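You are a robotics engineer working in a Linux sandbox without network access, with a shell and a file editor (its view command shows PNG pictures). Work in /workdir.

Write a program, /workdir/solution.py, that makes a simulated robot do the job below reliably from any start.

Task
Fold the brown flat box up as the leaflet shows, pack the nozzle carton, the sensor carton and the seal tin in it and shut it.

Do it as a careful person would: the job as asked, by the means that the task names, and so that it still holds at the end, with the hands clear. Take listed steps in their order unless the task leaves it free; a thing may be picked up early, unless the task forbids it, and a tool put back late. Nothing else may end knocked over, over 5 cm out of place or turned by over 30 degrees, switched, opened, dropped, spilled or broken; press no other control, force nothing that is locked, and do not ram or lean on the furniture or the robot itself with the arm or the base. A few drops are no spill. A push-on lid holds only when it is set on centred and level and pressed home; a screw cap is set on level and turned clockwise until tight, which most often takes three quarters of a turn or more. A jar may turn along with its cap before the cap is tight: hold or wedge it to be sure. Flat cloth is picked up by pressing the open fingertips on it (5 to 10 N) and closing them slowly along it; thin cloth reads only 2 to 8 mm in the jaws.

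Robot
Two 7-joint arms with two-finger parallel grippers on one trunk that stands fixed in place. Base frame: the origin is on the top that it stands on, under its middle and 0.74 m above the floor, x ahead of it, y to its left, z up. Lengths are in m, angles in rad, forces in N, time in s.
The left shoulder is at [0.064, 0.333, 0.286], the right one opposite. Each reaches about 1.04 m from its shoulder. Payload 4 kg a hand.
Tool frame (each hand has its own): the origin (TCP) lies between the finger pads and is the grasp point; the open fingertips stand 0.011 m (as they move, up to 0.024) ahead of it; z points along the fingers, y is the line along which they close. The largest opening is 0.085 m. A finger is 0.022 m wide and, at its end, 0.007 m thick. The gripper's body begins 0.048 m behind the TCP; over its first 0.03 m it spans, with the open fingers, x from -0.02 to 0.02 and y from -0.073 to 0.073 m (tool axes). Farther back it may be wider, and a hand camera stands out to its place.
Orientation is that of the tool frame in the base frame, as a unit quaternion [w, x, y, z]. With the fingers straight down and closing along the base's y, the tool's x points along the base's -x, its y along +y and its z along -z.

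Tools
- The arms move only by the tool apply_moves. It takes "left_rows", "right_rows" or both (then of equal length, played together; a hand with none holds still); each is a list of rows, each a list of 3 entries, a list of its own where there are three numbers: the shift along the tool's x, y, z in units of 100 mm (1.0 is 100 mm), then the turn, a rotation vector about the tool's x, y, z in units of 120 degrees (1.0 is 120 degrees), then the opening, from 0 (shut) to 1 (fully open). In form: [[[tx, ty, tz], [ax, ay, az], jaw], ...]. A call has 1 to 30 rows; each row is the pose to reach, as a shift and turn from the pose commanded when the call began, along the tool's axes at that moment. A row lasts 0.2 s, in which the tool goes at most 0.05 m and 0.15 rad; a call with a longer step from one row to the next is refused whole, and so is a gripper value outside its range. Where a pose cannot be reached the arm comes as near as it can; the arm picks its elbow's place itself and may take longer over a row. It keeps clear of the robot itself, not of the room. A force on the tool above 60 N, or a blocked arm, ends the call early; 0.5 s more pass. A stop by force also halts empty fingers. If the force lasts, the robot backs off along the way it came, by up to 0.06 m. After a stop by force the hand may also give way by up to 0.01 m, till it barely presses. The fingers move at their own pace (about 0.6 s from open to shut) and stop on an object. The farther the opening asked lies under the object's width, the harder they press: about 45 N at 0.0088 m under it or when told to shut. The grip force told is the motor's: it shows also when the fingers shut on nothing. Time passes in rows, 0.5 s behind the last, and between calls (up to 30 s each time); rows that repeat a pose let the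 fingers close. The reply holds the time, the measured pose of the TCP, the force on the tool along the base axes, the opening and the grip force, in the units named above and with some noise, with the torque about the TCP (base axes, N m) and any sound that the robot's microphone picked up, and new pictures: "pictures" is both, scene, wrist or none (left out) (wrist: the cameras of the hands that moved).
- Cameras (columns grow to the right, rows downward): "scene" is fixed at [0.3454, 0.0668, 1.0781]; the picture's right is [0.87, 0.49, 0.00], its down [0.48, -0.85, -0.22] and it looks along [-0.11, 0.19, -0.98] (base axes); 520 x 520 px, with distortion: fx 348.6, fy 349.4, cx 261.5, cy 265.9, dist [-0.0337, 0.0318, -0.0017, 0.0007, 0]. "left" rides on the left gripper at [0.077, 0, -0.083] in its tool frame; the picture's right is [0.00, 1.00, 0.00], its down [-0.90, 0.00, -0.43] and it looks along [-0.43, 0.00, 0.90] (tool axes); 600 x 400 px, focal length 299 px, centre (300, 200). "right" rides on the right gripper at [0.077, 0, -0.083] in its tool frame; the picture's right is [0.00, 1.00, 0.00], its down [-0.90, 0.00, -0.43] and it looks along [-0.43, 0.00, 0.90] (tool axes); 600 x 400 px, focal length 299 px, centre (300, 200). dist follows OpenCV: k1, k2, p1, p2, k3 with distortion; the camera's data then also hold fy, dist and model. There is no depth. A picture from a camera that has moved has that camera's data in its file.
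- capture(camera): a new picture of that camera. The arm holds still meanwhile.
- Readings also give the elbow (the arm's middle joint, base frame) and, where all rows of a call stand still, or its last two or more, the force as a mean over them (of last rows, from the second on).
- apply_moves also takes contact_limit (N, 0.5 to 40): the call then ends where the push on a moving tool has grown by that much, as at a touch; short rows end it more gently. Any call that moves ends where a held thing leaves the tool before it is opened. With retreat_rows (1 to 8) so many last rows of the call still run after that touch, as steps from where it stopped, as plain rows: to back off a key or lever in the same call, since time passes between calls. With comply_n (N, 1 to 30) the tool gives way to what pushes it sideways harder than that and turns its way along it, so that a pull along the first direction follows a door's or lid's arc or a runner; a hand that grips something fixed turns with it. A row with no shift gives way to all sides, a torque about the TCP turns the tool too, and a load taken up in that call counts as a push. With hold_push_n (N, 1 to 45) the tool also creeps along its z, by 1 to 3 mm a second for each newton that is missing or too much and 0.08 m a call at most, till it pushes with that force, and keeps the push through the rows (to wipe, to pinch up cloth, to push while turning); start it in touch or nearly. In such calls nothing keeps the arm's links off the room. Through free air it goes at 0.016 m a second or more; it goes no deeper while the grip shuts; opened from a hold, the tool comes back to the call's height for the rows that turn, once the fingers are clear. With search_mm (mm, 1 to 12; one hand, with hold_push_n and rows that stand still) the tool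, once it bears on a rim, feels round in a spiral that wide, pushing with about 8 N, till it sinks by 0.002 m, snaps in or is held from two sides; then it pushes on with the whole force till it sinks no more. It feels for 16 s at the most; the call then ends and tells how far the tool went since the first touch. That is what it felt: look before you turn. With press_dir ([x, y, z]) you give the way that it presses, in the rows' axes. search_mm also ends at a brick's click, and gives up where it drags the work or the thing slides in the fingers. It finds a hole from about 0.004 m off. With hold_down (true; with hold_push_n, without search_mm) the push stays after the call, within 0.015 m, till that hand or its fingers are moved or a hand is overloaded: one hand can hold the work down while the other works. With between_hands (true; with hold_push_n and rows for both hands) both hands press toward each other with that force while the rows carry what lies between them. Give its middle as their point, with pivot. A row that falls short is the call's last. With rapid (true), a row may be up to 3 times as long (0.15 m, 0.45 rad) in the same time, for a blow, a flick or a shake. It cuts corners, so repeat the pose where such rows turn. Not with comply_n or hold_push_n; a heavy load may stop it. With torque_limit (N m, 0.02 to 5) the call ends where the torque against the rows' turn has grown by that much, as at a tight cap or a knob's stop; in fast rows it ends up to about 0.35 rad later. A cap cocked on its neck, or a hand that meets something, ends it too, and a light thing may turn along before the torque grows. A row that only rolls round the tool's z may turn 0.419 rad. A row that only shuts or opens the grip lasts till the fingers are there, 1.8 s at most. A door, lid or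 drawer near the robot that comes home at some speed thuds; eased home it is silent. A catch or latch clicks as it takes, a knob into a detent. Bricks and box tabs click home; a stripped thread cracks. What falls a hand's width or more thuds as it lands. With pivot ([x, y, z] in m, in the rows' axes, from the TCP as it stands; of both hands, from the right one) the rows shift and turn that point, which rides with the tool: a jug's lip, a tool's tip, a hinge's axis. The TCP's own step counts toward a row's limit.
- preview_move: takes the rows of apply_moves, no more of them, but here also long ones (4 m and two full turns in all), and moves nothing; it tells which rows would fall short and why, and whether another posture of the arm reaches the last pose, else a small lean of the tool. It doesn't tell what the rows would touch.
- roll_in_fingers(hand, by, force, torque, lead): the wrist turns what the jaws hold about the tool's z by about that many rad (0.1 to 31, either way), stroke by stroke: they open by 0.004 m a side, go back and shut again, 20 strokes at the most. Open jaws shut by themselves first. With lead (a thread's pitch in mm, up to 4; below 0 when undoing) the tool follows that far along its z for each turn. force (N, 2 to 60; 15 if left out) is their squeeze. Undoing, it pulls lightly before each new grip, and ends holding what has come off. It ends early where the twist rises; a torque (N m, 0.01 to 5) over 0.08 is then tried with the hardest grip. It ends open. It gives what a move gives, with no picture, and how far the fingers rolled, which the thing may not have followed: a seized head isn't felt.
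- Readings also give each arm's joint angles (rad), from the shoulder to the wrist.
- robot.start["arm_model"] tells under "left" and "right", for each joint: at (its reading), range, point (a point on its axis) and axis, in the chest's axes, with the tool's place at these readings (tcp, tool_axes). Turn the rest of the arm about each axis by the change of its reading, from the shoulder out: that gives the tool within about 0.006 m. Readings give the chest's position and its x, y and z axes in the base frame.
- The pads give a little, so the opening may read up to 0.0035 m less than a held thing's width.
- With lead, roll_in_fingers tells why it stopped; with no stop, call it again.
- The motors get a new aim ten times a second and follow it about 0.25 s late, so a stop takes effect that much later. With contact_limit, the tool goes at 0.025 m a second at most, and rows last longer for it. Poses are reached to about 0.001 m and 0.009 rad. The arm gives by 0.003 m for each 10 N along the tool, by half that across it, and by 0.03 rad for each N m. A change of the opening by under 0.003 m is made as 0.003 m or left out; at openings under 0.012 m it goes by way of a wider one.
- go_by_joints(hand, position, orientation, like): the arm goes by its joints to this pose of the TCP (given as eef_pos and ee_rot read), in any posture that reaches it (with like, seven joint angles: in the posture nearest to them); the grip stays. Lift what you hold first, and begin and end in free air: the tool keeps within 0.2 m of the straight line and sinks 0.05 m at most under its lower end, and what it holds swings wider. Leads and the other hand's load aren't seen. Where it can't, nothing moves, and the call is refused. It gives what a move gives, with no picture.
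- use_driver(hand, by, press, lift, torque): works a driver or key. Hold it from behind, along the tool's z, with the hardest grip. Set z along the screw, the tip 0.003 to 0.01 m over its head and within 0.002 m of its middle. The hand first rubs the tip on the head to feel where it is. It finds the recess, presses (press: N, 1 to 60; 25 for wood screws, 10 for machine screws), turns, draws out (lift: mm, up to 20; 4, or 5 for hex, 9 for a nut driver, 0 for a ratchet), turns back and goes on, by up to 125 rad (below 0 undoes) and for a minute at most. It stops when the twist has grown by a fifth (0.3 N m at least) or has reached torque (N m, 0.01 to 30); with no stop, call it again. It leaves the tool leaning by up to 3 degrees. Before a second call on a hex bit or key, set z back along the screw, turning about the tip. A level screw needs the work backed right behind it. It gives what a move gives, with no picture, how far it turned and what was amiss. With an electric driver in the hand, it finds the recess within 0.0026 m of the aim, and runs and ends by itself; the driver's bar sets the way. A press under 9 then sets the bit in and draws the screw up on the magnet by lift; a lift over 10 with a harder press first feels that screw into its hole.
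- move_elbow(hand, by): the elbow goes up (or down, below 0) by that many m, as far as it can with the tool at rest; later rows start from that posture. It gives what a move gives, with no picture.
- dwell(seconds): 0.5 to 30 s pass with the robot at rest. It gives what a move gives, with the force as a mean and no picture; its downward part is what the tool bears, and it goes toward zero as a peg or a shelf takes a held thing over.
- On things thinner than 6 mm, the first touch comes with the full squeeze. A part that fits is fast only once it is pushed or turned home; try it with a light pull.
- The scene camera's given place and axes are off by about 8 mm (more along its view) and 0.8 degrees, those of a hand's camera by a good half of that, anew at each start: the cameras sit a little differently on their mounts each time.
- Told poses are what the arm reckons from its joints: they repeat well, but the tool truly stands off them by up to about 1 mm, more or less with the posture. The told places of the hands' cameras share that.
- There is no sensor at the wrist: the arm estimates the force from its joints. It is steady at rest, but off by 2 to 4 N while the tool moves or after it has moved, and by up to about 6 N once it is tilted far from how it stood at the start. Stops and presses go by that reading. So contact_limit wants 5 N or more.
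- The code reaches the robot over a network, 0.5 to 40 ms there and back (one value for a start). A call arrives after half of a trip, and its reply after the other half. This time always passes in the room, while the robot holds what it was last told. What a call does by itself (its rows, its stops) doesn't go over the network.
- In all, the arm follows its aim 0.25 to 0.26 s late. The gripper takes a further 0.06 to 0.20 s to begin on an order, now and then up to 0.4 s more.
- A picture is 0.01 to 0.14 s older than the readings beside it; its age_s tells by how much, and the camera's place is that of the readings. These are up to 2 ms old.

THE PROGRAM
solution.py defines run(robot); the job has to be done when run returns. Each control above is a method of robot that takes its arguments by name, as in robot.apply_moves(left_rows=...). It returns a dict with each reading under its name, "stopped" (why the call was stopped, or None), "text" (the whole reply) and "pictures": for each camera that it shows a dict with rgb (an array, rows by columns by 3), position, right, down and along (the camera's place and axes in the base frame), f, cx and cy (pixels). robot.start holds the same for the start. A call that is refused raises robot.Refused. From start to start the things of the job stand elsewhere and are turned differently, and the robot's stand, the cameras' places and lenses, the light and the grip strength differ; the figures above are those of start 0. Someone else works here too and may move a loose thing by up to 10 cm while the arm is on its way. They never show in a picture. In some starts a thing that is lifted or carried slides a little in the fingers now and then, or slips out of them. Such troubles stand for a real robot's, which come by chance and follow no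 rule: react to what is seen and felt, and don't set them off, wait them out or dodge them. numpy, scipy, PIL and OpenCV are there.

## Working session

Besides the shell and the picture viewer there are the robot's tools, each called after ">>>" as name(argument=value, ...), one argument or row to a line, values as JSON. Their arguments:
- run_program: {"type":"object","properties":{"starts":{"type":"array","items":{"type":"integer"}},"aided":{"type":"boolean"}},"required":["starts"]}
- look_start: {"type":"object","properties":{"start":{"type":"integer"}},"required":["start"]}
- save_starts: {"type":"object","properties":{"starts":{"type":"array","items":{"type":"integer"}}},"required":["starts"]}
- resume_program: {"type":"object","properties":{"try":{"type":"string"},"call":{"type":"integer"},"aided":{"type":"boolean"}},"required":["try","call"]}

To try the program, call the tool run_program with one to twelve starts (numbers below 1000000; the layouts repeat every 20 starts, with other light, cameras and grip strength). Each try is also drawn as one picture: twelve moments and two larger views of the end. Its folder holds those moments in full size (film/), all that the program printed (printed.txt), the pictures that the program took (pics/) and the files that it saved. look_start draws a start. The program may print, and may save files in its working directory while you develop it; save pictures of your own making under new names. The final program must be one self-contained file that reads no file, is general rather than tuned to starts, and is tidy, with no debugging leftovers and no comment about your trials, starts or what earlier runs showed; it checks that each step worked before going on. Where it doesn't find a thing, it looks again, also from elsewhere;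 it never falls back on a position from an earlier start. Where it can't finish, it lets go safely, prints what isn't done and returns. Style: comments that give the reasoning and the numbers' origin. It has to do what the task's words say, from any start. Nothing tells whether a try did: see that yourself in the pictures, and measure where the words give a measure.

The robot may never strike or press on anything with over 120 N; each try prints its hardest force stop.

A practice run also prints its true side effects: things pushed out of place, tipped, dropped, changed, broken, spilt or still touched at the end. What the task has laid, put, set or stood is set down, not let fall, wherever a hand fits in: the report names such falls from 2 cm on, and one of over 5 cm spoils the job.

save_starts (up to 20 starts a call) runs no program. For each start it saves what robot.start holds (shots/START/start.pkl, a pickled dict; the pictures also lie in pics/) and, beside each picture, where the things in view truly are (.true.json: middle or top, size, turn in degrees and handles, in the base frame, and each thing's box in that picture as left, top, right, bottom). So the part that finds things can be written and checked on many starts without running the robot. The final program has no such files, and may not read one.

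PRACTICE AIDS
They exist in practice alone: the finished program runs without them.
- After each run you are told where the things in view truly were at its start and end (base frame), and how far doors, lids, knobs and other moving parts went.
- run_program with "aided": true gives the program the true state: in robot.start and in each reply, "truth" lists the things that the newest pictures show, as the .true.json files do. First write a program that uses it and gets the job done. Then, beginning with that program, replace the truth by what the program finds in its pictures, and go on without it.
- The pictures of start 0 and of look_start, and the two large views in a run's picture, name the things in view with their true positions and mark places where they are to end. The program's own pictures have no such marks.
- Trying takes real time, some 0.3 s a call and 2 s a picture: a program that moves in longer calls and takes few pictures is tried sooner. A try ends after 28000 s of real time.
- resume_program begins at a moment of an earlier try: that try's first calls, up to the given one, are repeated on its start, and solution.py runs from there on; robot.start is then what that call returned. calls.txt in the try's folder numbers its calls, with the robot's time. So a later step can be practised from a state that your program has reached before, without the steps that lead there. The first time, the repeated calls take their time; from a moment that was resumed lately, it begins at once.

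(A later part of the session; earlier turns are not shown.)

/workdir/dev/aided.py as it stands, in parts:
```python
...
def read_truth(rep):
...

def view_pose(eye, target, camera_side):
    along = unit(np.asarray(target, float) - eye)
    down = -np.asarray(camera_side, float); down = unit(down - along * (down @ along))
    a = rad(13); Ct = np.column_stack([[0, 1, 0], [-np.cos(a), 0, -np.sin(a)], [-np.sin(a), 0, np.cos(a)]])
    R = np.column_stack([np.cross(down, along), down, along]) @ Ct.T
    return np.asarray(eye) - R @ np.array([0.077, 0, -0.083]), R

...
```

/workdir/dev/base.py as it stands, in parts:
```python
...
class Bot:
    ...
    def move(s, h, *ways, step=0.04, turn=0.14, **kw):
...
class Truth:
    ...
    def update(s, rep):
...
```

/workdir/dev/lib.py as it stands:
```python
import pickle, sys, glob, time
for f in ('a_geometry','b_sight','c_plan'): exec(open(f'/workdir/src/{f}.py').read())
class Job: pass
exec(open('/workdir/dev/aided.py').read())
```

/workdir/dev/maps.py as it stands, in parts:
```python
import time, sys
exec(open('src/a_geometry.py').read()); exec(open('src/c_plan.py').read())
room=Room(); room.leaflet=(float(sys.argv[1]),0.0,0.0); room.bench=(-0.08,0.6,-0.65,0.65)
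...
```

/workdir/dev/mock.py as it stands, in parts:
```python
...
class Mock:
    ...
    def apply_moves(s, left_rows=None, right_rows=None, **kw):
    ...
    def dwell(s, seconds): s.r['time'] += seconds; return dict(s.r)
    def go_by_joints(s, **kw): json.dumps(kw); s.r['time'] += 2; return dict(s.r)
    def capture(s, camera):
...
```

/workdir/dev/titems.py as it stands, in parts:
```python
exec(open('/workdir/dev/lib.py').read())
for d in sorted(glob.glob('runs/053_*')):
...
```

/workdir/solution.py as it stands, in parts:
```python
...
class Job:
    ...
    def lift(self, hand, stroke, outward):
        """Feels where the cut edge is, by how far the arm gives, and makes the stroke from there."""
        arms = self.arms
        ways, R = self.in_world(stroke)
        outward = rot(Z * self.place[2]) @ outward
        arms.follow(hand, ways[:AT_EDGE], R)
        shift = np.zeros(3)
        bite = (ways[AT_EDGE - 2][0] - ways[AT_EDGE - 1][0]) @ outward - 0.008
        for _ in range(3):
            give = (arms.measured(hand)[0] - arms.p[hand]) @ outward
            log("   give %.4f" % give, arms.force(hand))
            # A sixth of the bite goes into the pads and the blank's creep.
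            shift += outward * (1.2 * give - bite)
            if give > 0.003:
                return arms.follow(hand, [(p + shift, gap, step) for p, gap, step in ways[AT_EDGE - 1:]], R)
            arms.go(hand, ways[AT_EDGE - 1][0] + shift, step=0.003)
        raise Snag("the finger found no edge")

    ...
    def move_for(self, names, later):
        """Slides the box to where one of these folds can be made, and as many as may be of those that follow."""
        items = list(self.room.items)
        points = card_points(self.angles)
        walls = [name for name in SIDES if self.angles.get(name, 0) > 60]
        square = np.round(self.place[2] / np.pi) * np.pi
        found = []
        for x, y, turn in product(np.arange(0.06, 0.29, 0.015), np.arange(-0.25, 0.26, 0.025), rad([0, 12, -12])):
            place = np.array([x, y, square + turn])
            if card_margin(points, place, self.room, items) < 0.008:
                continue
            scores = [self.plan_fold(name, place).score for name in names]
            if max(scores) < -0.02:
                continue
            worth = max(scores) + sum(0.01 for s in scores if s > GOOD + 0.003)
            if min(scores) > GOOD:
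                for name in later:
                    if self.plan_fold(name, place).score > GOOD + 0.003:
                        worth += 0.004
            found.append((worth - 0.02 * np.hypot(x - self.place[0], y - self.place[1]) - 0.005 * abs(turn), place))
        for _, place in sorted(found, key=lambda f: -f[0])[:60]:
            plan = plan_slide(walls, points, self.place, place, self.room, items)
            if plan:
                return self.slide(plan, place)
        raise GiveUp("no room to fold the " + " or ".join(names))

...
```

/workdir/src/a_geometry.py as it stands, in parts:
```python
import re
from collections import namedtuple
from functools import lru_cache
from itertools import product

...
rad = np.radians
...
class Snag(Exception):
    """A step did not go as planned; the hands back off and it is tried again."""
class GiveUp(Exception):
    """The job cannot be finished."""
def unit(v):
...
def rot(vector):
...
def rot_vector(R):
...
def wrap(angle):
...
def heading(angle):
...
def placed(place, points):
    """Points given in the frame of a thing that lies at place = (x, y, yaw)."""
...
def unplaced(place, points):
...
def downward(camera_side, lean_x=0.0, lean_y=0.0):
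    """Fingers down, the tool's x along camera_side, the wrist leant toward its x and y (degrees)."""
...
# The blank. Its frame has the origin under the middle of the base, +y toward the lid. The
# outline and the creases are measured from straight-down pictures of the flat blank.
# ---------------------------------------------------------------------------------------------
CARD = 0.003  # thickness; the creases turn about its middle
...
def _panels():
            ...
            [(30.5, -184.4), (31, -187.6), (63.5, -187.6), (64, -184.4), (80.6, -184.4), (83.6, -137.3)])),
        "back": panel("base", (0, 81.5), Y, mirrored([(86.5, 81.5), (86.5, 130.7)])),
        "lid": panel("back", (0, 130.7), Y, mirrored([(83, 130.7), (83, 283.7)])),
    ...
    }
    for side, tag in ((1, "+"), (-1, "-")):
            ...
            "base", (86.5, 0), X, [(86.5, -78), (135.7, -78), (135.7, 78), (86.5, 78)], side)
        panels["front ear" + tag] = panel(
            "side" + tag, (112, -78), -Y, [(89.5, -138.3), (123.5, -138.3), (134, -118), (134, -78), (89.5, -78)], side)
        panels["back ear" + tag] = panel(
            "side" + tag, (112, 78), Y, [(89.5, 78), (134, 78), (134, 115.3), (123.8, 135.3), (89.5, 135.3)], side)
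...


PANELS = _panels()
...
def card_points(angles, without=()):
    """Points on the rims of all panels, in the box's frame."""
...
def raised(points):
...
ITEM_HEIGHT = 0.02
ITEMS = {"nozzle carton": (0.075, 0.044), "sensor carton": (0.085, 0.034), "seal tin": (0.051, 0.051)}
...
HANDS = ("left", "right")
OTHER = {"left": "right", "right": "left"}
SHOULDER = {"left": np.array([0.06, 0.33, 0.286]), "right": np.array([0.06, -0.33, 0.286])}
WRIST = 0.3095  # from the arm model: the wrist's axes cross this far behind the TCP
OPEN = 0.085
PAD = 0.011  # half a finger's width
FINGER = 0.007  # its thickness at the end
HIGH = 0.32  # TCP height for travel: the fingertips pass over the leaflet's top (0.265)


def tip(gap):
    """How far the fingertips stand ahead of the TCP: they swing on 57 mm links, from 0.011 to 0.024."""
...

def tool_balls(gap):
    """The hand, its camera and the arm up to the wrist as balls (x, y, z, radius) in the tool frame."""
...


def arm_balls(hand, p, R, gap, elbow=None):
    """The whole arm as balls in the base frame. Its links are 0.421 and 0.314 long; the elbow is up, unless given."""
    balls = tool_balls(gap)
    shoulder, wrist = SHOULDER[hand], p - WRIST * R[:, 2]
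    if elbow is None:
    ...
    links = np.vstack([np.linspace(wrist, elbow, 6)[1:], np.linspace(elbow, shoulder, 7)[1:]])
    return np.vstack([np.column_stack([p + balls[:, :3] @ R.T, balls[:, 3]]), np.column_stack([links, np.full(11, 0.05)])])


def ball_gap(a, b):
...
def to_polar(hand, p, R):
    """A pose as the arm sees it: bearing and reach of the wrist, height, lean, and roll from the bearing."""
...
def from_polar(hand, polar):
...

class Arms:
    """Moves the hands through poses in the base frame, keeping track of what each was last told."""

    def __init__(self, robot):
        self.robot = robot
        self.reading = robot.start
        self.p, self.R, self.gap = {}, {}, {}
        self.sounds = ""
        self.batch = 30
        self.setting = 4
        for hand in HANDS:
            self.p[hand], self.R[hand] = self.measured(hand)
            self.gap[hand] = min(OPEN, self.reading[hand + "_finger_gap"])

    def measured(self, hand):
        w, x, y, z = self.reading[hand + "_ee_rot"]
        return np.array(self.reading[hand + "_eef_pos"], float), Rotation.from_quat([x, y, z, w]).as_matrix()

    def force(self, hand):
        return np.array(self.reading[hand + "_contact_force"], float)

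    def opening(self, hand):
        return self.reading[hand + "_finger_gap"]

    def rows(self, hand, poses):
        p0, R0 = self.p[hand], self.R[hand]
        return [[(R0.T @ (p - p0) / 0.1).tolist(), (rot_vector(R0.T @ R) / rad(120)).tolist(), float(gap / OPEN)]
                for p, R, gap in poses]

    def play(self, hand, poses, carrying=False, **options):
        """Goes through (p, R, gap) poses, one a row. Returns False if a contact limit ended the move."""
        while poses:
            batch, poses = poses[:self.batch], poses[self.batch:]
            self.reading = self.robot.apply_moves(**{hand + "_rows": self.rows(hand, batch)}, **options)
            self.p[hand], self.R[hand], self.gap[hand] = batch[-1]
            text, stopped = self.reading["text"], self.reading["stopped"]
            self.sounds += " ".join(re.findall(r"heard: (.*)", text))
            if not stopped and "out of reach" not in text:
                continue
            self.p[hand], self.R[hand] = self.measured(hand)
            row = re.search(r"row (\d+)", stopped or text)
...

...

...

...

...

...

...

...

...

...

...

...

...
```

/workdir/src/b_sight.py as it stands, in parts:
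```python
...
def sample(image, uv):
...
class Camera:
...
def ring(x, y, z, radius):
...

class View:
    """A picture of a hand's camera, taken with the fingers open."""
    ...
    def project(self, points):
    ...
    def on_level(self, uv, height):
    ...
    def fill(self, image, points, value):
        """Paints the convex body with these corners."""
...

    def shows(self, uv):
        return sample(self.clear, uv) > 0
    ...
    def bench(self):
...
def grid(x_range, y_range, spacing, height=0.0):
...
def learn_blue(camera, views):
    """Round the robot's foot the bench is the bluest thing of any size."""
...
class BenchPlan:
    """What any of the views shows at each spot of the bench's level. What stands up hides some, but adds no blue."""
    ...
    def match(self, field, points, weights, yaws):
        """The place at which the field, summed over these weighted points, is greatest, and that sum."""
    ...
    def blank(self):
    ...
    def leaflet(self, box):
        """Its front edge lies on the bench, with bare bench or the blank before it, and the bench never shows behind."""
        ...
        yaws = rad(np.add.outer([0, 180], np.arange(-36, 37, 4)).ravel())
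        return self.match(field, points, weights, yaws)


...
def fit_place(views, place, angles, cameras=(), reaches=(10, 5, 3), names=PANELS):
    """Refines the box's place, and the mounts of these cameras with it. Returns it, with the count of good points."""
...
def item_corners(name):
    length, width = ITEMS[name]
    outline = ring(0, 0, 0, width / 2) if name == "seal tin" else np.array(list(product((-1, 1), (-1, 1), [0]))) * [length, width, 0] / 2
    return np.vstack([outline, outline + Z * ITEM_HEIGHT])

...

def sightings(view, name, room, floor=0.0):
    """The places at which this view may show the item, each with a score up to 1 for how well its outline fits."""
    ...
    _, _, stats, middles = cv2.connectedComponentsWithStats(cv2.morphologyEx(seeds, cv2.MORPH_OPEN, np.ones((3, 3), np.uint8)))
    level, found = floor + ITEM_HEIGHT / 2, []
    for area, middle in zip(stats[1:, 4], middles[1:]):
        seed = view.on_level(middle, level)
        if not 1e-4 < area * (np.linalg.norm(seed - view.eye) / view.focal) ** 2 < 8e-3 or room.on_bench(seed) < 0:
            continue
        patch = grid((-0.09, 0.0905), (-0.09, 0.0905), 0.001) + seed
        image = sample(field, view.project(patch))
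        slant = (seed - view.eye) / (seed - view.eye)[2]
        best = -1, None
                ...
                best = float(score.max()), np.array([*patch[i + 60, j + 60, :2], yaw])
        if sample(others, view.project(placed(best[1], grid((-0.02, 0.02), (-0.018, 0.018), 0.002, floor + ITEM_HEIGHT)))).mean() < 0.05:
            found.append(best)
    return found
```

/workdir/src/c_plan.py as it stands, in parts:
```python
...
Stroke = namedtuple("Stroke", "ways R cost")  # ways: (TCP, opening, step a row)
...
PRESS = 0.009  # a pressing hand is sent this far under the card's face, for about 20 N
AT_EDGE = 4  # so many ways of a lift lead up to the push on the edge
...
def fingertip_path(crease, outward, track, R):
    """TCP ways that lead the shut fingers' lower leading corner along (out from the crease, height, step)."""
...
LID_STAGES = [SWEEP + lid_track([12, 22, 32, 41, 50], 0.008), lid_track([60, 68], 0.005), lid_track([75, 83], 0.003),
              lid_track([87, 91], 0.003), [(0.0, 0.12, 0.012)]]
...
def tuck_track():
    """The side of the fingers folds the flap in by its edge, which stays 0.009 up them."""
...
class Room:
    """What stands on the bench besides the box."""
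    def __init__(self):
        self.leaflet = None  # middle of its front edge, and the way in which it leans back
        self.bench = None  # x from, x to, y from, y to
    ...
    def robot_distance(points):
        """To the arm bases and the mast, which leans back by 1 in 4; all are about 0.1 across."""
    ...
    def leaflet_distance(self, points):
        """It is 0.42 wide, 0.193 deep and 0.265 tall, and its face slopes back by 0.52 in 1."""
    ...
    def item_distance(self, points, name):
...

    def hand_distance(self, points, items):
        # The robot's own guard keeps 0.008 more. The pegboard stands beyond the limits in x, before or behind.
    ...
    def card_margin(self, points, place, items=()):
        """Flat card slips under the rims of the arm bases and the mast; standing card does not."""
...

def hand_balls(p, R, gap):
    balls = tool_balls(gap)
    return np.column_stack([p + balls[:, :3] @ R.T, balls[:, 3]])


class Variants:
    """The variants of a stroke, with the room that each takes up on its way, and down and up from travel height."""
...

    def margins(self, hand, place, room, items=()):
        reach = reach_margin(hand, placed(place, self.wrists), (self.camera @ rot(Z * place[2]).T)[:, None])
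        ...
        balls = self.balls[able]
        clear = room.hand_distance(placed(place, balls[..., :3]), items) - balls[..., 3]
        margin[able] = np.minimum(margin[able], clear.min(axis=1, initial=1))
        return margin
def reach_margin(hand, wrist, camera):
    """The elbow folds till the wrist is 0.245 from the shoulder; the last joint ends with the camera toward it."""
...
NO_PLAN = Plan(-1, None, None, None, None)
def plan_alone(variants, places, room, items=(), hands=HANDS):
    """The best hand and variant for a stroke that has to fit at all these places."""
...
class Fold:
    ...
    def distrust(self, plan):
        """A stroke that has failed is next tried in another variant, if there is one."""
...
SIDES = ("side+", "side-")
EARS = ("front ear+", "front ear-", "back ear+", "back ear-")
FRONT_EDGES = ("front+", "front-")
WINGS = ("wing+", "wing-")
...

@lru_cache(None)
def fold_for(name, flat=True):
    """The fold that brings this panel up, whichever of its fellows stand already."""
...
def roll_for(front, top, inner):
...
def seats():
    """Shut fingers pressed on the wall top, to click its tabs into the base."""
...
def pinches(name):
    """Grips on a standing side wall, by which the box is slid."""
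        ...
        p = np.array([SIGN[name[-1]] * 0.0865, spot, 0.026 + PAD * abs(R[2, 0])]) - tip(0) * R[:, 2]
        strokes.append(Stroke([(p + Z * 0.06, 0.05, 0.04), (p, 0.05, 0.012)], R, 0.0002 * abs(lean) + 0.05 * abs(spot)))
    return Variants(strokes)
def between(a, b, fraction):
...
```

```bash
cd /workdir; python3 - <<'EOF'
s=open('src/a_geometry.py').read()
a=s.index('class Arms:')
s=s[:a]+'''class Arms:
    """Moves the hands through poses in the base frame, keeping track of what each was last told."""

    def __init__(self, robot, room):
        self.robot, self.room = robot, room
        self.reading = robot.start
        self.p, self.R, self.gap = {}, {}, {}
        self.clicks = 0
        for hand in HANDS:
            self.p[hand], self.R[hand] = self.measured(hand)
            self.gap[hand] = min(OPEN, self.opening(hand))

    def measured(self, hand):
        w, x, y, z = self.reading[hand + "_ee_rot"]
        return np.array(self.reading[hand + "_eef_pos"], float), Rotation.from_quat([x, y, z, w]).as_matrix()

    def force(self, hand):
        return np.array(self.reading[hand + "_contact_force"], float)

    def opening(self, hand):
        return self.reading[hand + "_finger_gap"]

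    def give(self, hand):
        """The arm yields to a load by about 1 mm for 2 N, which tells the load better than the force reading."""
        return self.measured(hand)[0] - self.p[hand]

    def balls(self, hand):
        return arm_balls(hand, self.p[hand], self.R[hand], self.gap[hand], self.reading[hand + "_elbow"])

    def rows(self, hand, poses):
        p0, R0 = self.p[hand], self.R[hand]
        return [[(R0.T @ (p - p0) / 0.1).tolist(), (rot_vector(R0.T @ R) / rad(120)).tolist(), float(gap / OPEN)]
                for p, R, gap in poses]

    def play(self, hand, poses, carrying=False, **options):
        """Goes through (p, R, gap) poses, one a row. Returns False if a contact limit ended the move."""
        while poses:
            batch, poses = poses[:30], poses[30:]
            try:
                self.reading = self.robot.apply_moves(**{hand + "_rows": self.rows(hand, batch)}, **options)
            except self.robot.Refused as refusal:
                raise Snag(f"a move was refused: {refusal}") from None
            self.p[hand], self.R[hand], self.gap[hand] = batch[-1]
            text, stopped = self.reading["text"], self.reading["stopped"]
            self.clicks += " ".join(re.findall(r"heard: (.*)", text)).count("click")
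            if not stopped and "out of reach" not in text:
                continue
            self.p[hand], self.R[hand] = self.measured(hand)
            row = re.search(r"row (\\d+)", stopped or text)
            done = min(int(row.group(1)), len(batch)) if row else len(batch)
            self.gap[hand] = batch[done - 1][2]
            if stopped and "left the tool" in stopped and not carrying:
                # Card that was only pressed on counts as held; leaving it is meant.
                rest = batch[done - 1:] + poses
                poses = self.line(hand, *rest[0], step=0.02) + rest[1:]
            elif stopped and "contact_limit" in options and "passed its limit" not in stopped and "left the tool" not in stopped:
                return False
            else:
                raise Snag(stopped or f"the {hand} hand did not reach its pose")
        return True

    def line(self, hand, p, R=None, gap=None, step=0.04, start=None):
        """Poses on a straight line, within the 0.05 m and 0.15 rad that a row may go."""
        p0, R0, gap0 = start or (self.p[hand], self.R[hand], self.gap[hand])
        turn = rot_vector(R0.T @ (R0 if R is None else R))
        count = max(1, int(np.ceil(max(np.linalg.norm(p - p0) / step, np.linalg.norm(turn) / min(0.13, 5 * step)))))
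        return [(p0 + (p - p0) * f, R0 @ rot(turn * f), gap0 if gap is None else gap)
                for f in np.arange(1, count + 1) / count]

    def go(self, hand, p, R=None, gap=None, step=0.04, **options):
        return self.play(hand, self.line(hand, np.asarray(p, float), R, gap, step), **options)

    def follow(self, hand, ways, R, **options):
        """Goes through (point, gap, step) ways with the tool's orientation fixed. A step of 0 is a pause."""
        poses = []
        for p, gap, step in ways:
            poses += self.line(hand, p, R, gap, step or 0.04, poses[-1] if poses else None)
            if not step:
                if not self.play(hand, poses, **options):
                    return False
                poses = []
                self.insist(hand)
        return self.play(hand, poses, **options)

    def insist(self, hand):
        """Makes up for the arm's give, so that the hand truly is where it was sent, and lets the crease settle."""
        aim = self.p[hand]
        for _ in range(3):
            short = aim - self.measured(hand)[0]
            if np.linalg.norm(short) < 0.002 or np.linalg.norm(self.force(hand)) > 35:
                break
            self.go(hand, self.p[hand] + short, step=0.003)
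        self.reading = self.robot.dwell(seconds=SETTLING)

    def grip(self, hand, gap):
        self.play(hand, [(self.p[hand], self.R[hand], gap)])

    def rise(self, hand, height=HIGH, **options):
        x, y, z = self.p[hand]
        if z < height - 0.002:
            self.follow(hand, [(np.array([x, y, min(height, z + 0.03)]), None, 0.015),
                               (np.array([x, y, height]), None, 0.045)], None, **options)

    def route(self, hand, start, end, gap):
        """The least room on the best way from one pose to another, and its rows.

        It leads round the arm's own base, never rolling the camera past the shoulder, where the last
        joint ends. The robot does not keep its hands off each other or off the room, so bearing,
        reach and the hand's own turn are each timed early, evenly or late, whichever passes best."""
        a, b = to_polar(hand, *start), to_polar(hand, *end)
        other = self.balls(OTHER[hand])

        def poses(timing, count):
            f = np.arange(count + 1)[:, None] / count
            shares = np.hstack([f, np.minimum(2 * f, 1), np.maximum(2 * f - 1, 0)])
            polar = a + (b - a) * shares[:, [timing[0] % 3, timing[1], 0, *[timing[2]] * 3]]
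            if timing[0] == 3:  # the wrist takes the chord, as far as the shoulder lets it
                x, y, _ = ((1 - f) * a[1] * heading(a[0]) + f * b[1] * heading(b[0])).T
                polar[:, 0], polar[:, 1] = np.arctan2(y, x), np.maximum(np.hypot(x, y), min(a[1], b[1], 0.26))
            return [from_polar(hand, row) for row in polar]

        best = -1, None, None
        chords = [(3, 0, turn) for turn in range(3)] if abs(a[0] - b[0]) < 2.8 else []
        for timing in chords + list(product(range(3), repeat=3)):
            path = poses(timing, 16)
            balls = np.vstack([arm_balls(hand, *pose, gap) for pose in path[1:-1]])
            near = np.vstack([hand_balls(*pose, gap) for pose in path[1:-1]])
            room = min(ball_gap(balls, other) - 0.01, (self.room.hand_distance(near[:, :3]) - near[:, 3]).min())
            if room > best[0] + 0.002:
                best = room, timing, path
            if room > 0.025:
                break
        room, timing, path = best
        longest = max(max(np.linalg.norm(p1 - p0) / 0.045, np.linalg.norm(rot_vector(R0.T @ R1)) / 0.135)
                      for (p0, R0), (p1, R1) in zip(path, path[1:]))
        return room, [(*pose, gap) for pose in poses(timing, max(1, int(np.ceil(longest * 16))))[1:]]

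    def swing(self, hand, p, R, gap=None):
        self.rise(hand)
        self.play(hand, self.route(hand, (self.p[hand], self.R[hand]), (p, R), self.gap[hand] if gap is None else gap)[1])

    def make_way(self, hand, points):
        """Takes this hand up and out to its own side, the farther, the nearer the other comes with these points."""
        side = np.sign(SHOULDER[hand][1])
        bearing = np.interp((side * np.asarray(points)[..., 1]).max(), [-0.2, 0.05, 0.25], rad([-25, 10, 55]))
        now = to_polar(hand, self.p[hand], self.R[hand])
        self.rise(hand)
        if side * now[0] < bearing - 0.05:
            self.swing(hand, *from_polar(hand, [side * bearing, 0.31, HIGH, 0, 0, np.clip(now[5], -2.2, 2.2)]))

    def elbow_up(self, hand):
        """Takes the plain posture, with the whole arm in one upright plane."""
        polar = to_polar(hand, self.p[hand], self.R[hand])
        side = np.sign(SHOULDER[hand][1])
        x, y, z, w = Rotation.from_matrix(self.R[hand]).as_quat()
        like = [-side * polar[0], 0.1, 0, 1.7, 0, 1.3, -side * polar[5]]
        try:
            self.reading = self.robot.go_by_joints(hand=hand, position=self.p[hand].tolist(),
                                                   orientation=[float(v) for v in (w, x, y, z)],
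                                                   like=[float(v) for v in like])
        except self.robot.Refused as refusal:
            print(f"The {hand} arm keeps its posture: {refusal}")
'''
s=s.replace('''def arm_balls(hand''','''def hand_balls(p, R, gap):
    balls = tool_balls(gap)
    return np.column_stack([p + balls[:, :3] @ R.T, balls[:, 3]])


def arm_balls(hand''')
s=s.replace('''    balls = tool_balls(gap)
    shoulder, wrist''','''    shoulder, wrist''')
s=s.replace("np.vstack([np.column_stack([p + balls[:, :3] @ R.T, balls[:, 3]]), np.column_stack([links, np.full(11, 0.05)])])","np.vstack([hand_balls(p, R, gap), np.column_stack([links, np.full(11, 0.05)])])")
s=s.replace("def tool_balls(gap):","@lru_cache(None)\ndef tool_balls(gap):")
s=s.replace('''top (0.265)
''','''top (0.265)
SETTLING = 5  # s; a bent crease takes its set with a time constant of about 3 s
''')
open('src/a_geometry.py','w').write(s)

s=open('src/c_plan.py').read()
s=s.replace('''def hand_balls(p, R, gap):
    balls = tool_balls(gap)
    return np.column_stack([p + balls[:, :3] @ R.T, balls[:, 3]])


''','')
s=s.replace('''        self.leaflet = None  # middle of its front edge, and the way in which it leans back''','''        self.leaflet = (2, 0, 0)  # middle of its front edge, and the way in which it leans back; far off till seen''')
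s=s.replace("def hand_distance(self, points, items):","def hand_distance(self, points, items=()):")
s=s.replace('''    def margins(self, hand, place, room, items=()):''','''    def margins(self, hand, place, room, items=(), card=None):''')
s=s.replace('''        clear = room.hand_distance(placed(place, balls[..., :3]), items) - balls[..., 3]
        margin[able] = np.minimum(margin[able], clear.min(axis=1, initial=1))''','''        points = placed(place, balls[..., :3])
        clear = room.hand_distance(points, items)
        if card is not None:
            clear = np.minimum(clear, card.query(points)[0])
        margin[able] = np.minimum(margin[able], (clear - balls[..., 3]).min(axis=1, initial=1))''')
s=s.replace('''Stroke([(p + Z * 0.06, 0.05, 0.04), (p, 0.05, 0.012)]''','''Stroke([(p + Z * 0.06, 0.04, 0.045), (p, 0.04, 0.012)]''')
s+='''

def plan_slide(angles, start, end, room, items):
    """The hand and the grip that can slide the box straight from start to end."""
    count = int(np.hypot(*np.subtract(end, start)[:2]) / 0.03 + abs(wrap(end[2] - start[2])) / 0.12) + 2
    places = [between(start, end, f) for f in np.linspace(0, 1, count)]
    points = card_points(angles)
    margins = [room.card_margin(points, place, items) for place in places]
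    if min(margins[1:]) < min(0.004, margins[0] - 0.001):
        return NO_PLAN
    return max([plan_alone(pinches(side), places, room, items) for side in SIDES if angles.get(side, 0) > 60] + [NO_PLAN],
               key=lambda plan: plan.score)


# Where the items go, in the box's frame: a finger's room apart, clear of the wings, which come down
# along the side walls, and of the flap, which swings in behind the front wall.
SLOTS = {"nozzle carton": (-0.031, -0.017), "sensor carton": (-0.011, 0.046), "seal tin": (0.043, -0.014)}
GRIP_LEANS = (0, 15, -15, 30, -30)


@lru_cache(None)
def grips(name, slack, floor):
    """The jaws round an item's width, open by slack more, with their ends just over the floor that it lies on."""
    width = ITEMS[name][1]
    strokes = []
    for roll, lean in product(range(0, 360, 30 if name == "seal tin" else 180), GRIP_LEANS):
        R = downward(heading(rad(roll)), lean)
        p = Z * (floor + 0.004 + PAD * abs(R[2, 0])) - tip(width) * R[:, 2]
        ways = [(p + Z * 0.08, width + slack, 0.045), (p + Z * 0.03, width + slack, 0.02), (p, width + slack, 0.008)]
        strokes.append(Stroke(ways, R, 0.0002 * abs(lean)))
    return Variants(strokes)


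Carry = namedtuple("Carry", "score hand take put target")


def plan_carry(name, target, room, box, angles, hands=HANDS):
    """The hand and the grips to take an item and to set it down at target; the lean has to be the same in both."""
    card = cKDTree(placed(box, np.vstack([raised(card_points(angles)), Z * 9])))
    others = [other for other in room.items if other != name]
    ends = [(grips(name, slack, floor_at(box, angles, place)), place) for slack, place in ((0.02, room.items[name]), (0.008, target))]
    best = Carry(-1, None, None, None, None)
    for hand in hands:
        scores = []
        for variants, place in ends:
            margin = variants.margins(hand, place, room, others, card)
            scores.append(np.where(margin > 0, margin - variants.cost, -1).reshape(-1, len(GRIP_LEANS)))
        worse = np.minimum(*(score.max(axis=0) for score in scores))
        lean = worse.argmax()
        if worse[lean] > best.score:
            take, put = (variants.strokes[score[:, lean].argmax() * len(GRIP_LEANS) + lean] for (variants, _), score in zip(ends, scores))
            best = Carry(worse[lean], hand, take, put, np.array(target))
    return best


def floor_at(box, angles, place):
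    x, y, _ = unplaced(box, [place[0], place[1], 0])
    return CARD if abs(x) < 0.0865 and -0.0815 < y < (0.28 if angles.get("back", 0) < 10 else 0.0815) else 0.0


LENS = np.array([0.077, 0, -0.083])
LENS_AXES = np.array([[0, 1, 0], [-0.9, 0, -0.43], [-0.43, 0, 0.9]])  # right, down and along, in the tool's axes


def plan_view(hand, points, room, rolls=(0, 40, -40, 80, -80), apart_from=None):
    """A score and a pose at travel height from which the hand's camera shows the most of these points, the most squarely."""
    middle = (points.min(axis=0) + points.max(axis=0)) / 2
    points = points[::len(points) // 60 + 1]
    out = middle - SHOULDER[hand]
    bearing = np.clip(np.arctan2(out[1], out[0]), -0.6, 0.6)
    p = (grid((-0.16, 0.17), (-0.16, 0.17), 0.04, HIGH) + middle * [1, 1, 0]).reshape(-1, 3)
    best = -np.inf, None, None
    for roll, lean in product(rolls, (0, 15, -12)):
        R = downward(heading(bearing + rad(roll)), lean)
        eye, wrist = p + R @ LENS, p - WRIST * R[:, 2]
        rays = points - eye[:, None]
        right, down, along = np.moveaxis(rays @ R @ LENS_AXES.T, -1, 0)
        shown = (np.abs(right) < 0.95 * along) & (down > -0.63 * along) & (down < 0.13 * along)
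        shown &= room.robot_distance(points - rays * np.linspace(0.1, 0.8, 5)[:, None, None, None]).min(axis=0) > 0
        score = shown.mean(axis=1) - 0.6 * np.linalg.norm((eye - middle)[:, :2], axis=1) - 0.0004 * abs(roll)
        if apart_from is not None:
            score += 1.5 * np.minimum(np.linalg.norm(eye - apart_from, axis=1), 0.15)
        balls = tool_balls(OPEN)
        clear = (room.hand_distance(p[:, None] + balls[:, :3] @ R.T) - balls[:, 3]).min(axis=1)
        reach = reach_margin(hand, wrist, R[:, 0])
        off_other = np.linalg.norm((wrist - SHOULDER[OTHER[hand]])[:, :2], axis=1) > 0.22
        score[(clear < 0.015) | (reach < -0.01) | ~off_other | (np.linalg.norm(wrist - SHOULDER[hand], axis=1) > 0.7)] = -np.inf
        if score.max() > best[0]:
            best = score.max(), p[score.argmax()], R
    return best
'''
open('src/c_plan.py','w').write(s)
s=open('src/b_sight.py').read()
s=s.replace('''        if sample(others, view.project(placed(best[1], grid((-0.02, 0.02), (-0.018, 0.018), 0.002, floor + ITEM_HEIGHT)))).mean() < 0.05:
            found.append(best)
''','''        top = view.project(placed(best[1], grid((-0.025, 0.025), (-0.016, 0.016), 0.002, floor + ITEM_HEIGHT)))
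        white = (np.abs(sample(view.warm, top) - 0.5) < 0.15).mean()
        labelled = white > 0.15 and np.ptp(np.percentile(sample(view.light, top), [5, 90])) > 0.15
        if sample(others, top).mean() < 0.05 and (labelled or name != "nozzle carton"):
            found.append(best)
''')
s=s.replace('''    def shows(self, uv):''','''    def hide(self, balls):
        for *middle, radius in balls[(balls[:, :3] - self.eye) @ self.axes[:, 2] > balls[:, 3] + 0.01]:
            self.fill(self.clear, middle + radius * BALL, 0)

    def shows(self, uv):''')
s=s.replace('''class View:''','''BALL = unit([corner for corner in product((-1, 0, 1), repeat=3) if any(corner)]) * 1.1
LEAFLET = np.array([[depth, across, z] for depth, z in ((0, 0), (0.193, 0), (0.138, 0.265)) for across in (-0.215, 0.215)])


class View:''')
open('src/b_sight.py','w').write(s)
EOF
cat > src/d_job.py <<'EOF'


# ---------------------------------------------------------------------------------------------
# The job: look, do the first thing that is still to do, look again.
# ---------------------------------------------------------------------------------------------

GOOD = 0.003  # a plan with this score is worth taking without moving the box first
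FAIR = -0.012  # and one with this, once it has been moved
TRIES = 4
SURVEY = [(0.30, 0.50, 10), (0.32, 0.48, -25), (0.30, 0.14, -25), (0.26, 0.13, 15)]  # x, y to the own side, lean


class Job:
    def __init__(self, robot):
        self.robot = robot
        self.room = Room()
        self.arms = Arms(robot, self.room)
        self.cameras = {hand: Camera() for hand in HANDS}
        self.place = None
        self.angles = dict.fromkeys(PANELS, 0.0)
        self.seated = False
        self.tries = Counter()

    # Looking

    def view(self, hand):
        view = View(self.robot.capture(camera=hand)["pictures"][hand], self.cameras[hand])
        view.hide(self.arms.balls(OTHER[hand]))
        view.fill(view.clear, placed(self.room.leaflet, LEAFLET), 0)
        return view

    def view_of(self, hand, points, **options):
        _, p, R = plan_view(hand, points, self.room, **options)
        if p is None:
            raise Snag(f"the {hand} hand has nowhere to look from")
        self.arms.make_way(OTHER[hand], p)
        self.arms.swing(hand, p, R, OPEN)
        return self.view(hand)

    def sweep(self):
        """Pictures of the whole bench, and of what lies behind the arm bases."""
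        views = []
        for hand in HANDS:
            self.arms.make_way(OTHER[hand], np.zeros(3))
            for x, y, lean in SURVEY:
                self.arms.swing(hand, np.array([x, y * np.sign(SHOULDER[hand][1]), 0.45]), downward(X, lean), OPEN)
                views.append(self.view(hand))
        return views

    def survey(self):
        """Finds everything. The flat blank is a known pattern, seen from many sides, and so also tells how the cameras sit."""
        arms = self.arms
        for hand in HANDS:
            arms.rise(hand)
        for hand in sorted(HANDS, key=lambda h: -abs(arms.p[h][1])):
            arms.swing(hand, *from_polar(hand, [rad(25) * np.sign(SHOULDER[hand][1]), 0.33, HIGH, 0, 0, 0]))
            arms.elbow_up(hand)
        views = self.sweep()
        for camera in self.cameras.values():
            learn_blue(camera, [view for view in views if view.camera is camera])
        plan = BenchPlan(views)
        self.place = plan.blank()
        self.room.leaflet = plan.leaflet(self.place)
        close = [self.view_of(hand, placed(self.place, card_points({})), rolls=[roll])
                 for hand in HANDS[::-1] for roll in (-65, 0, 65)]
        self.place, _ = fit_place(views + close, self.place, {}, list(self.cameras.values()), (12, 8, 4, 3))
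        plan = BenchPlan(views)
        self.room.bench, self.room.leaflet = plan.edges, plan.leaflet(self.place)
        for view in views:
            view.fill(view.clear, placed(self.room.leaflet, LEAFLET), 0)
        for name in ITEMS:
            self.note_item(name, views + close)

    def note_item(self, name, views, near=None):
        found = [sighting for view in views for sighting in sightings(view, name, self.room, near)]
        score, place = max(found, key=lambda sighting: sighting[0], default=(0, None))
        if score > 0.5:
            self.room.items[name] = place
        return score > 0.5

    def find_item(self, name):
        """Looks where it was last seen, then all over the bench."""
        if name in self.room.items:
            points = placed(self.room.items[name], ring(0, 0, 0, 0.1))
            hand = max(HANDS, key=lambda h: plan_view(h, points, self.room)[0])
            if self.note_item(name, [self.view_of(hand, points)]):
                return
        if not self.note_item(name, self.sweep()):
            self.room.items.pop(name, None)
            raise Snag(f"the {name} is not in sight")

    def box_views(self):
        points = placed(self.place, card_points(self.angles))
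        hand = max(HANDS, key=lambda h: plan_view(h, points, self.room)[0] - 0.3 * np.linalg.norm((self.arms.p[h] - points.mean(axis=0))[:2]))
        first = self.view_of(hand, points)
        return [first, self.view_of(hand, points, apart_from=first.eye)]

    def look(self, moving=()):
        """Measures where the box lies and how it is folded; the moving panels may stand anyhow."""
        views = self.box_views()
        self.place, self.angles = measure_box(views, self.place, self.angles, moving)
        for name, place in list(self.room.items.items()):
            self.note_item(name, views, place)

    # Strokes

    def in_world(self, stroke, place=None):
        place = self.place if place is None else place
        return [(placed(place, p), gap, step) for p, gap, step in stroke.ways], rot(Z * place[2]) @ stroke.R

    def span(self, stroke, place=None):
        """Where the TCP and the wrist come in a stroke."""
        ways, R = self.in_world(stroke, place)
        points = np.array([p for p, _, _ in ways])
        return np.vstack([points, points - WRIST * R[:, 2]])

    def hover(self, hand, stroke, place=None, gap=None):
        ways, R = self.in_world(stroke, place)
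        (x, y, _), first_gap, _ = ways[0]
        self.arms.swing(hand, np.array([x, y, HIGH]), R, first_gap if gap is None else gap)

    def hold_down(self, hand, stroke, force=28):
        """The arm's stiffness varies with its posture, from 2 to 3 N a mm, so the push is trimmed by the force reading."""
        arms = self.arms
        self.hover(hand, stroke)
        free = arms.force(hand)[2]
        arms.follow(hand, *self.in_world(stroke))
        give, missing = arms.give(hand)[2], force - (arms.force(hand)[2] - free)
        if not 0.004 < give < PRESS + 0.005:
            raise Snag("the holding hand did not come down on the card")
        if missing > 3:
            arms.go(hand, arms.p[hand] - Z * min(missing / 2400, 0.005), step=0.004)

    def lift(self, hand, stroke, outward):
        """Feels where the cut edge is, by how far the arm gives, and makes the stroke from there."""
        arms = self.arms
        ways, R = self.in_world(stroke)
        outward = rot(Z * self.place[2]) @ outward
        arms.follow(hand, ways[:AT_EDGE], R)
        shift = np.zeros(3)
        bite = (ways[AT_EDGE - 2][0] - ways[AT_EDGE - 1][0]) @ outward - 0.008
        for _ in range(3):
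            give = arms.give(hand) @ outward
            # A sixth of the bite goes into the pads and the blank's creep.
            shift += outward * (1.2 * give - bite)
            if give > 0.003:
                return arms.follow(hand, [(p + shift, gap, step) for p, gap, step in ways[AT_EDGE - 1:]], R)
            arms.go(hand, ways[AT_EDGE - 1][0] + shift, step=0.003)
        raise Snag("the finger found no edge")

    def shut_lid(self, plan):
        """One hand brings the lid over; the other holds the box till then, and folds the flap in as it comes down."""
        arms, hand, tucker = self.arms, plan.hand, OTHER[plan.hand]
        ways, R = self.in_world(plan.stroke)
        ends = np.cumsum([len(stage) for stage in LID_STAGES])
        over, low, dipped, home, off = (ways[a:b] for a, b in zip([0, *ends], ends))
        spot = (plan.hold.ways[0][0] + tip(0) * plan.hold.R[:, 2]) * X

        def tuck(track):
            path = fingertip_path(spot, -Y, [(-y, z, step) for y, z, step in track], plan.hold.R)
            arms.follow(tucker, *self.in_world(Stroke(path, plan.hold.R, 0)))

        arms.follow(hand, over, R)
        tuck([(-0.08, 0.060, 0.005), (-0.108, 0.075, 0.01)])
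        arms.follow(hand, low, R)
        tuck(tuck_track())
        # Card that meets card edge-on would be crushed: the hand stops at a touch.
        dipping = arms.follow(hand, dipped, R, contact_limit=15)
        tuck([(-0.10, 0.065, 0.005)])
        if dipping:
            arms.follow(hand, home, R, contact_limit=15)
        arms.follow(hand, off, R)

    def fold(self, name, plan):
        arms, hand, holder, fold = self.arms, plan.hand, OTHER[plan.hand], self.fold_for(name)
        fold.distrust(plan)
        arms.make_way(hand, self.span(plan.hold))
        self.hold_down(holder, plan.hold, 20 if name in ("back", "lid") else 28)
        self.hover(hand, plan.stroke)
        if name == "lid":
            self.shut_lid(plan)
        elif fold.edge is None:
            arms.follow(hand, *self.in_world(plan.stroke))
        else:
            self.lift(hand, plan.stroke, fold.edge)
        arms.make_way(hand, self.span(plan.hold))
        arms.rise(holder)

    def seat(self, plan):
        arms = self.arms
        arms.make_way(OTHER[plan.hand], self.span(plan.stroke))
        self.hover(plan.hand, plan.stroke)
        arms.follow(plan.hand, *self.in_world(plan.stroke))
        for _ in range(3):
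            if arms.clicks < 2 and arms.give(plan.hand)[2] < 0.009:
                arms.go(plan.hand, arms.p[plan.hand] - Z * 0.003, step=0.003)
        arms.rise(plan.hand)

    def slide(self, plan, end):
        hand, arms = plan.hand, self.arms
        arms.make_way(OTHER[hand], np.vstack([self.span(plan.stroke), self.span(plan.stroke, end)]))
        self.hover(hand, plan.stroke)
        arms.follow(hand, *self.in_world(plan.stroke))
        arms.grip(hand, 0.0)
        p, R = plan.stroke.ways[-1][0], plan.stroke.R
        count = int(np.hypot(*np.subtract(end, self.place)[:2]) / 0.014 + abs(wrap(end[2] - self.place[2])) / 0.05) + 2
        places = [between(self.place, end, f) for f in np.arange(1, count + 1) / count]
        self.place = np.array(end)
        arms.play(hand, [(placed(place, p), rot(Z * place[2]) @ R, 0.0) for place in places], carrying=True)
        arms.grip(hand, 0.03)
        arms.rise(hand)

    def carry(self, name, plan):
        """Takes an item, after a last look from just above it, and sets it down at the plan's target."""
        arms, hand, width = self.arms, plan.hand, ITEMS[name][1]
        place = self.room.items[name]
        arms.make_way(OTHER[hand], np.vstack([self.span(plan.take, place), self.span(plan.put, plan.target)]))
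        self.hover(hand, plan.take, place, OPEN)
        ways, R = self.in_world(plan.take, place)
        arms.go(hand, ways[0][0] + Z * 0.02)
        if not self.note_item(name, [self.view(hand)], place):
            raise Snag(f"the {name} has been moved")
        seen = self.room.items[name]
        seen[2] = place[2] + (0 if name == "seal tin" else wrap(2 * (seen[2] - place[2])) / 2)
        if np.hypot(*(seen - place)[:2]) > 0.012 or abs(seen[2] - place[2]) > rad(15):
            raise Snag(f"the {name} has been moved")
        arms.follow(hand, *self.in_world(plan.take, seen))
        arms.grip(hand, width - 0.009)
        if abs(arms.opening(hand) - width) > 0.006:
            raise Snag(f"the fingers missed the {name}")
        # It travels as low as the way allows, in case it slips.
        ways, R = self.in_world(plan.put, plan.target)
        above, down = ways[0][0], ways[-1][0]
        for height in (above[2], 0.2, HIGH):
            room, rows = arms.route(hand, (arms.p[hand] * [1, 1, 0] + Z * height, arms.R[hand]),
                                    (above * [1, 1, 0] + Z * height, R), arms.gap[hand])
            if room > min(plan.score, 0.01):
                break
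        arms.rise(hand, height, carrying=True)
        arms.play(hand, rows, carrying=True)
        arms.go(hand, down + Z * 0.022, step=0.025, carrying=True)
        if abs(arms.opening(hand) - width) > 0.006:
            raise Snag(f"the {name} slipped out")
        self.room.items[name] = plan.target
        arms.go(hand, down - Z * 0.001, step=0.005, carrying=True, contact_limit=6)
        arms.grip(hand, ways[-1][1])
        arms.rise(hand)

    # Deciding

    def fold_for(self, name):
        if name == "inner":
            return roll_for(*(max(4 * round(self.angles[n] / 4), low) for n, low in (("front", 22), ("top", 0), ("inner", 0))))
        return fold_for(name, self.angles.get(name, 0) < 15)

    def slot(self, name, box):
        return np.array([*placed(box, [*SLOTS[name], 0])[:2], box[2]])

    def packed(self, name):
        if name not in self.room.items:
            return False
        corners = unplaced(self.place, placed(self.room.items[name], item_corners(name)))
        return np.abs(corners[:, 0]).max() < 0.078 and -0.052 < corners[:, 1].min() and corners[:, 1].max() < 0.076

    def plan(self, name, place, items):
        if name == "seat":
            return plan_alone(seats(), [place], self.room, items)
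        if name in ITEMS:
            return plan_carry(name, self.slot(name, place), self.room, place, self.angles)
        return self.fold_for(name).plan(place, self.room, items)

    def due(self):
        """What may be done next, by the leaflet's order, and what comes after it."""
        angles = self.angles
        if not self.seated:
            if angles["front"] < 15:
                # With its ears in, a side can't be bent over any more.
                sides = [side for side in SIDES if angles[side] < 87 and angles["front ear" + side[-1]] < 30 > angles["back ear" + side[-1]]]
                if sides:
                    return sides, EARS
                ears = [ear for ear in EARS if angles[ear] < 78]
                return (ears, FRONT_EDGES + ("inner",)) if ears else (FRONT_EDGES, ("inner",) + WINGS)
            return ["inner" if angles["top"] + angles["inner"] < 160 else "seat"], WINGS
        if angles["back"] < 15:
            flaps = [wing for wing in WINGS if angles[wing] < 88] + ["flap"] * (angles["flap"] < 45)
            if flaps:
                return flaps, ("back", "lid")
        loose = [name for name in SLOTS if not self.packed(name)]
        if loose and angles["back"] + angles["lid"] < 100:
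            return loose[:1], ("back", "lid")
        if angles["back"] < 15:
            return ["back"], ("lid",)
        return ["lid"] * (angles["back"] + angles["lid"] < 170), ()

    def on_bench(self):
        return [name for name in self.room.items if not self.packed(name)]

    def better_place(self, names, later):
        """Where to slide the box for one of these steps and as many others as may be, and the items that lie in the way."""
        room, points, items = self.room, card_points(self.angles), self.on_bench()
        square = np.round(self.place[2] / np.pi) * np.pi
        places = [np.array([x, y, square + turn])
                  for x, y, turn in product(np.arange(0.02, 0.31, 0.015), np.arange(-0.3, 0.31, 0.025), rad([0, 14, -14, 28, -28]))]
        places = [place for place in places if room.card_margin(points, place) > 0.006] + [self.place]

        def merit(place, items):
            scores = np.array([self.plan(name, place, items).score for name in names])
            if scores.max() < FAIR:
                return -1
            further = [self.plan(name, place, items).score for name in later] if scores.min() > GOOD else []
            worth = scores.max() + 0.008 * (np.sum(scores > GOOD + 0.002) - 1) * (names != FRONT_EDGES) + 0.004 * np.sum(np.array(further) > GOOD + 0.002)
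            return worth - 0.02 * np.hypot(*(place - self.place)[:2]) - 0.005 * abs(place[2] - square)

        best = -1, None, None, None
        for worth, place in sorted(((merit(place, ()), place) for place in places), key=lambda entry: -entry[0]):
            if worth <= best[0]:
                break
            if place is not self.place and not plan_slide(self.angles, self.place, place, room, ()).hand:
                continue
            for count in range(len(items) + 1):
                for gone in combinations(items, count):
                    rest = [name for name in items if name not in gone]
                    slide = None if place is self.place else plan_slide(self.angles, self.place, place, room, rest)
                    if worth - 0.006 * count > best[0] and (slide is None or slide.hand):
                        best = max(best, (merit(place, rest) - 0.006 * count, place, slide, gone), key=lambda entry: entry[0])
        return best[1:]

    def put_aside(self, name):
        """Sets an item down clear of all the bench that the box may need, where it is easy to take again."""
        room, start = self.room, self.room.items[name]
        square = np.round(self.place[2] / np.pi) * np.pi
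        card = placed(self.place, card_points(self.angles))
        spots = grid((-0.2, 0.5), (-0.7, 0.7), 0.04).reshape(-1, 3)
        x, y, _ = unplaced((0.17, 0, square), spots).T
        outside = np.maximum(np.abs(x) - 0.17, np.abs(y - 0.09) - 0.42)
        free = np.minimum.reduce([room.on_bench(spots), room.leaflet_distance(spots), cKDTree(card).query(spots)[0]]
                                 + [room.item_distance(spots, other) for other in room.items if other != name])
        worth = np.minimum(outside, 0.06) + np.minimum(free, 0.08) - 0.03 * np.linalg.norm(spots[:, :2] - start[:2], axis=1)
        best = -1, None
        for i in sorted(np.flatnonzero((free > 0.06) & (outside > 0)), key=lambda i: -worth[i])[:60]:
            for hand in HANDS:
                out = spots[i] - SHOULDER[hand]
                plan = plan_carry(name, (*spots[i, :2], np.arctan2(out[1], out[0])), room, self.place, self.angles, [hand])
                if plan.hand and worth[i] + 3 * plan.score > best[0]:
                    best = worth[i] + 3 * plan.score, plan
        if best[1] is None:
            raise GiveUp(f"no hand can take the {name}")
        self.carry(name, best[1])

    def step(self, names, later):
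        items = self.on_bench()
        name, plan = max(((name, self.plan(name, self.place, items)) for name in names), key=lambda entry: entry[1].score)
        if plan.score < (FAIR if self.moved else GOOD):
            place, slide, gone = self.better_place(names, later)
            if gone:
                return self.put_aside(gone[0])
            if slide:
                self.moved = True
                self.slide(slide, place)
                return self.look()
            if not plan.hand:
                raise GiveUp("no room for the " + " or ".join(names))
        self.moved = False
        if name in ITEMS:
            self.carry(name, plan)
        elif name == "seat":
            self.seat(plan)
            self.seated = True
        else:
            self.fold(name, plan)
        self.look([name])

    moved = False
EOF
sed -i 's/^from collections import namedtuple/from collections import Counter, namedtuple/; s/^from itertools import product/from itertools import combinations, product/' src/a_geometry.py
python3 - <<'EOF'
s=open('/workdir/src/b_sight.py').read()
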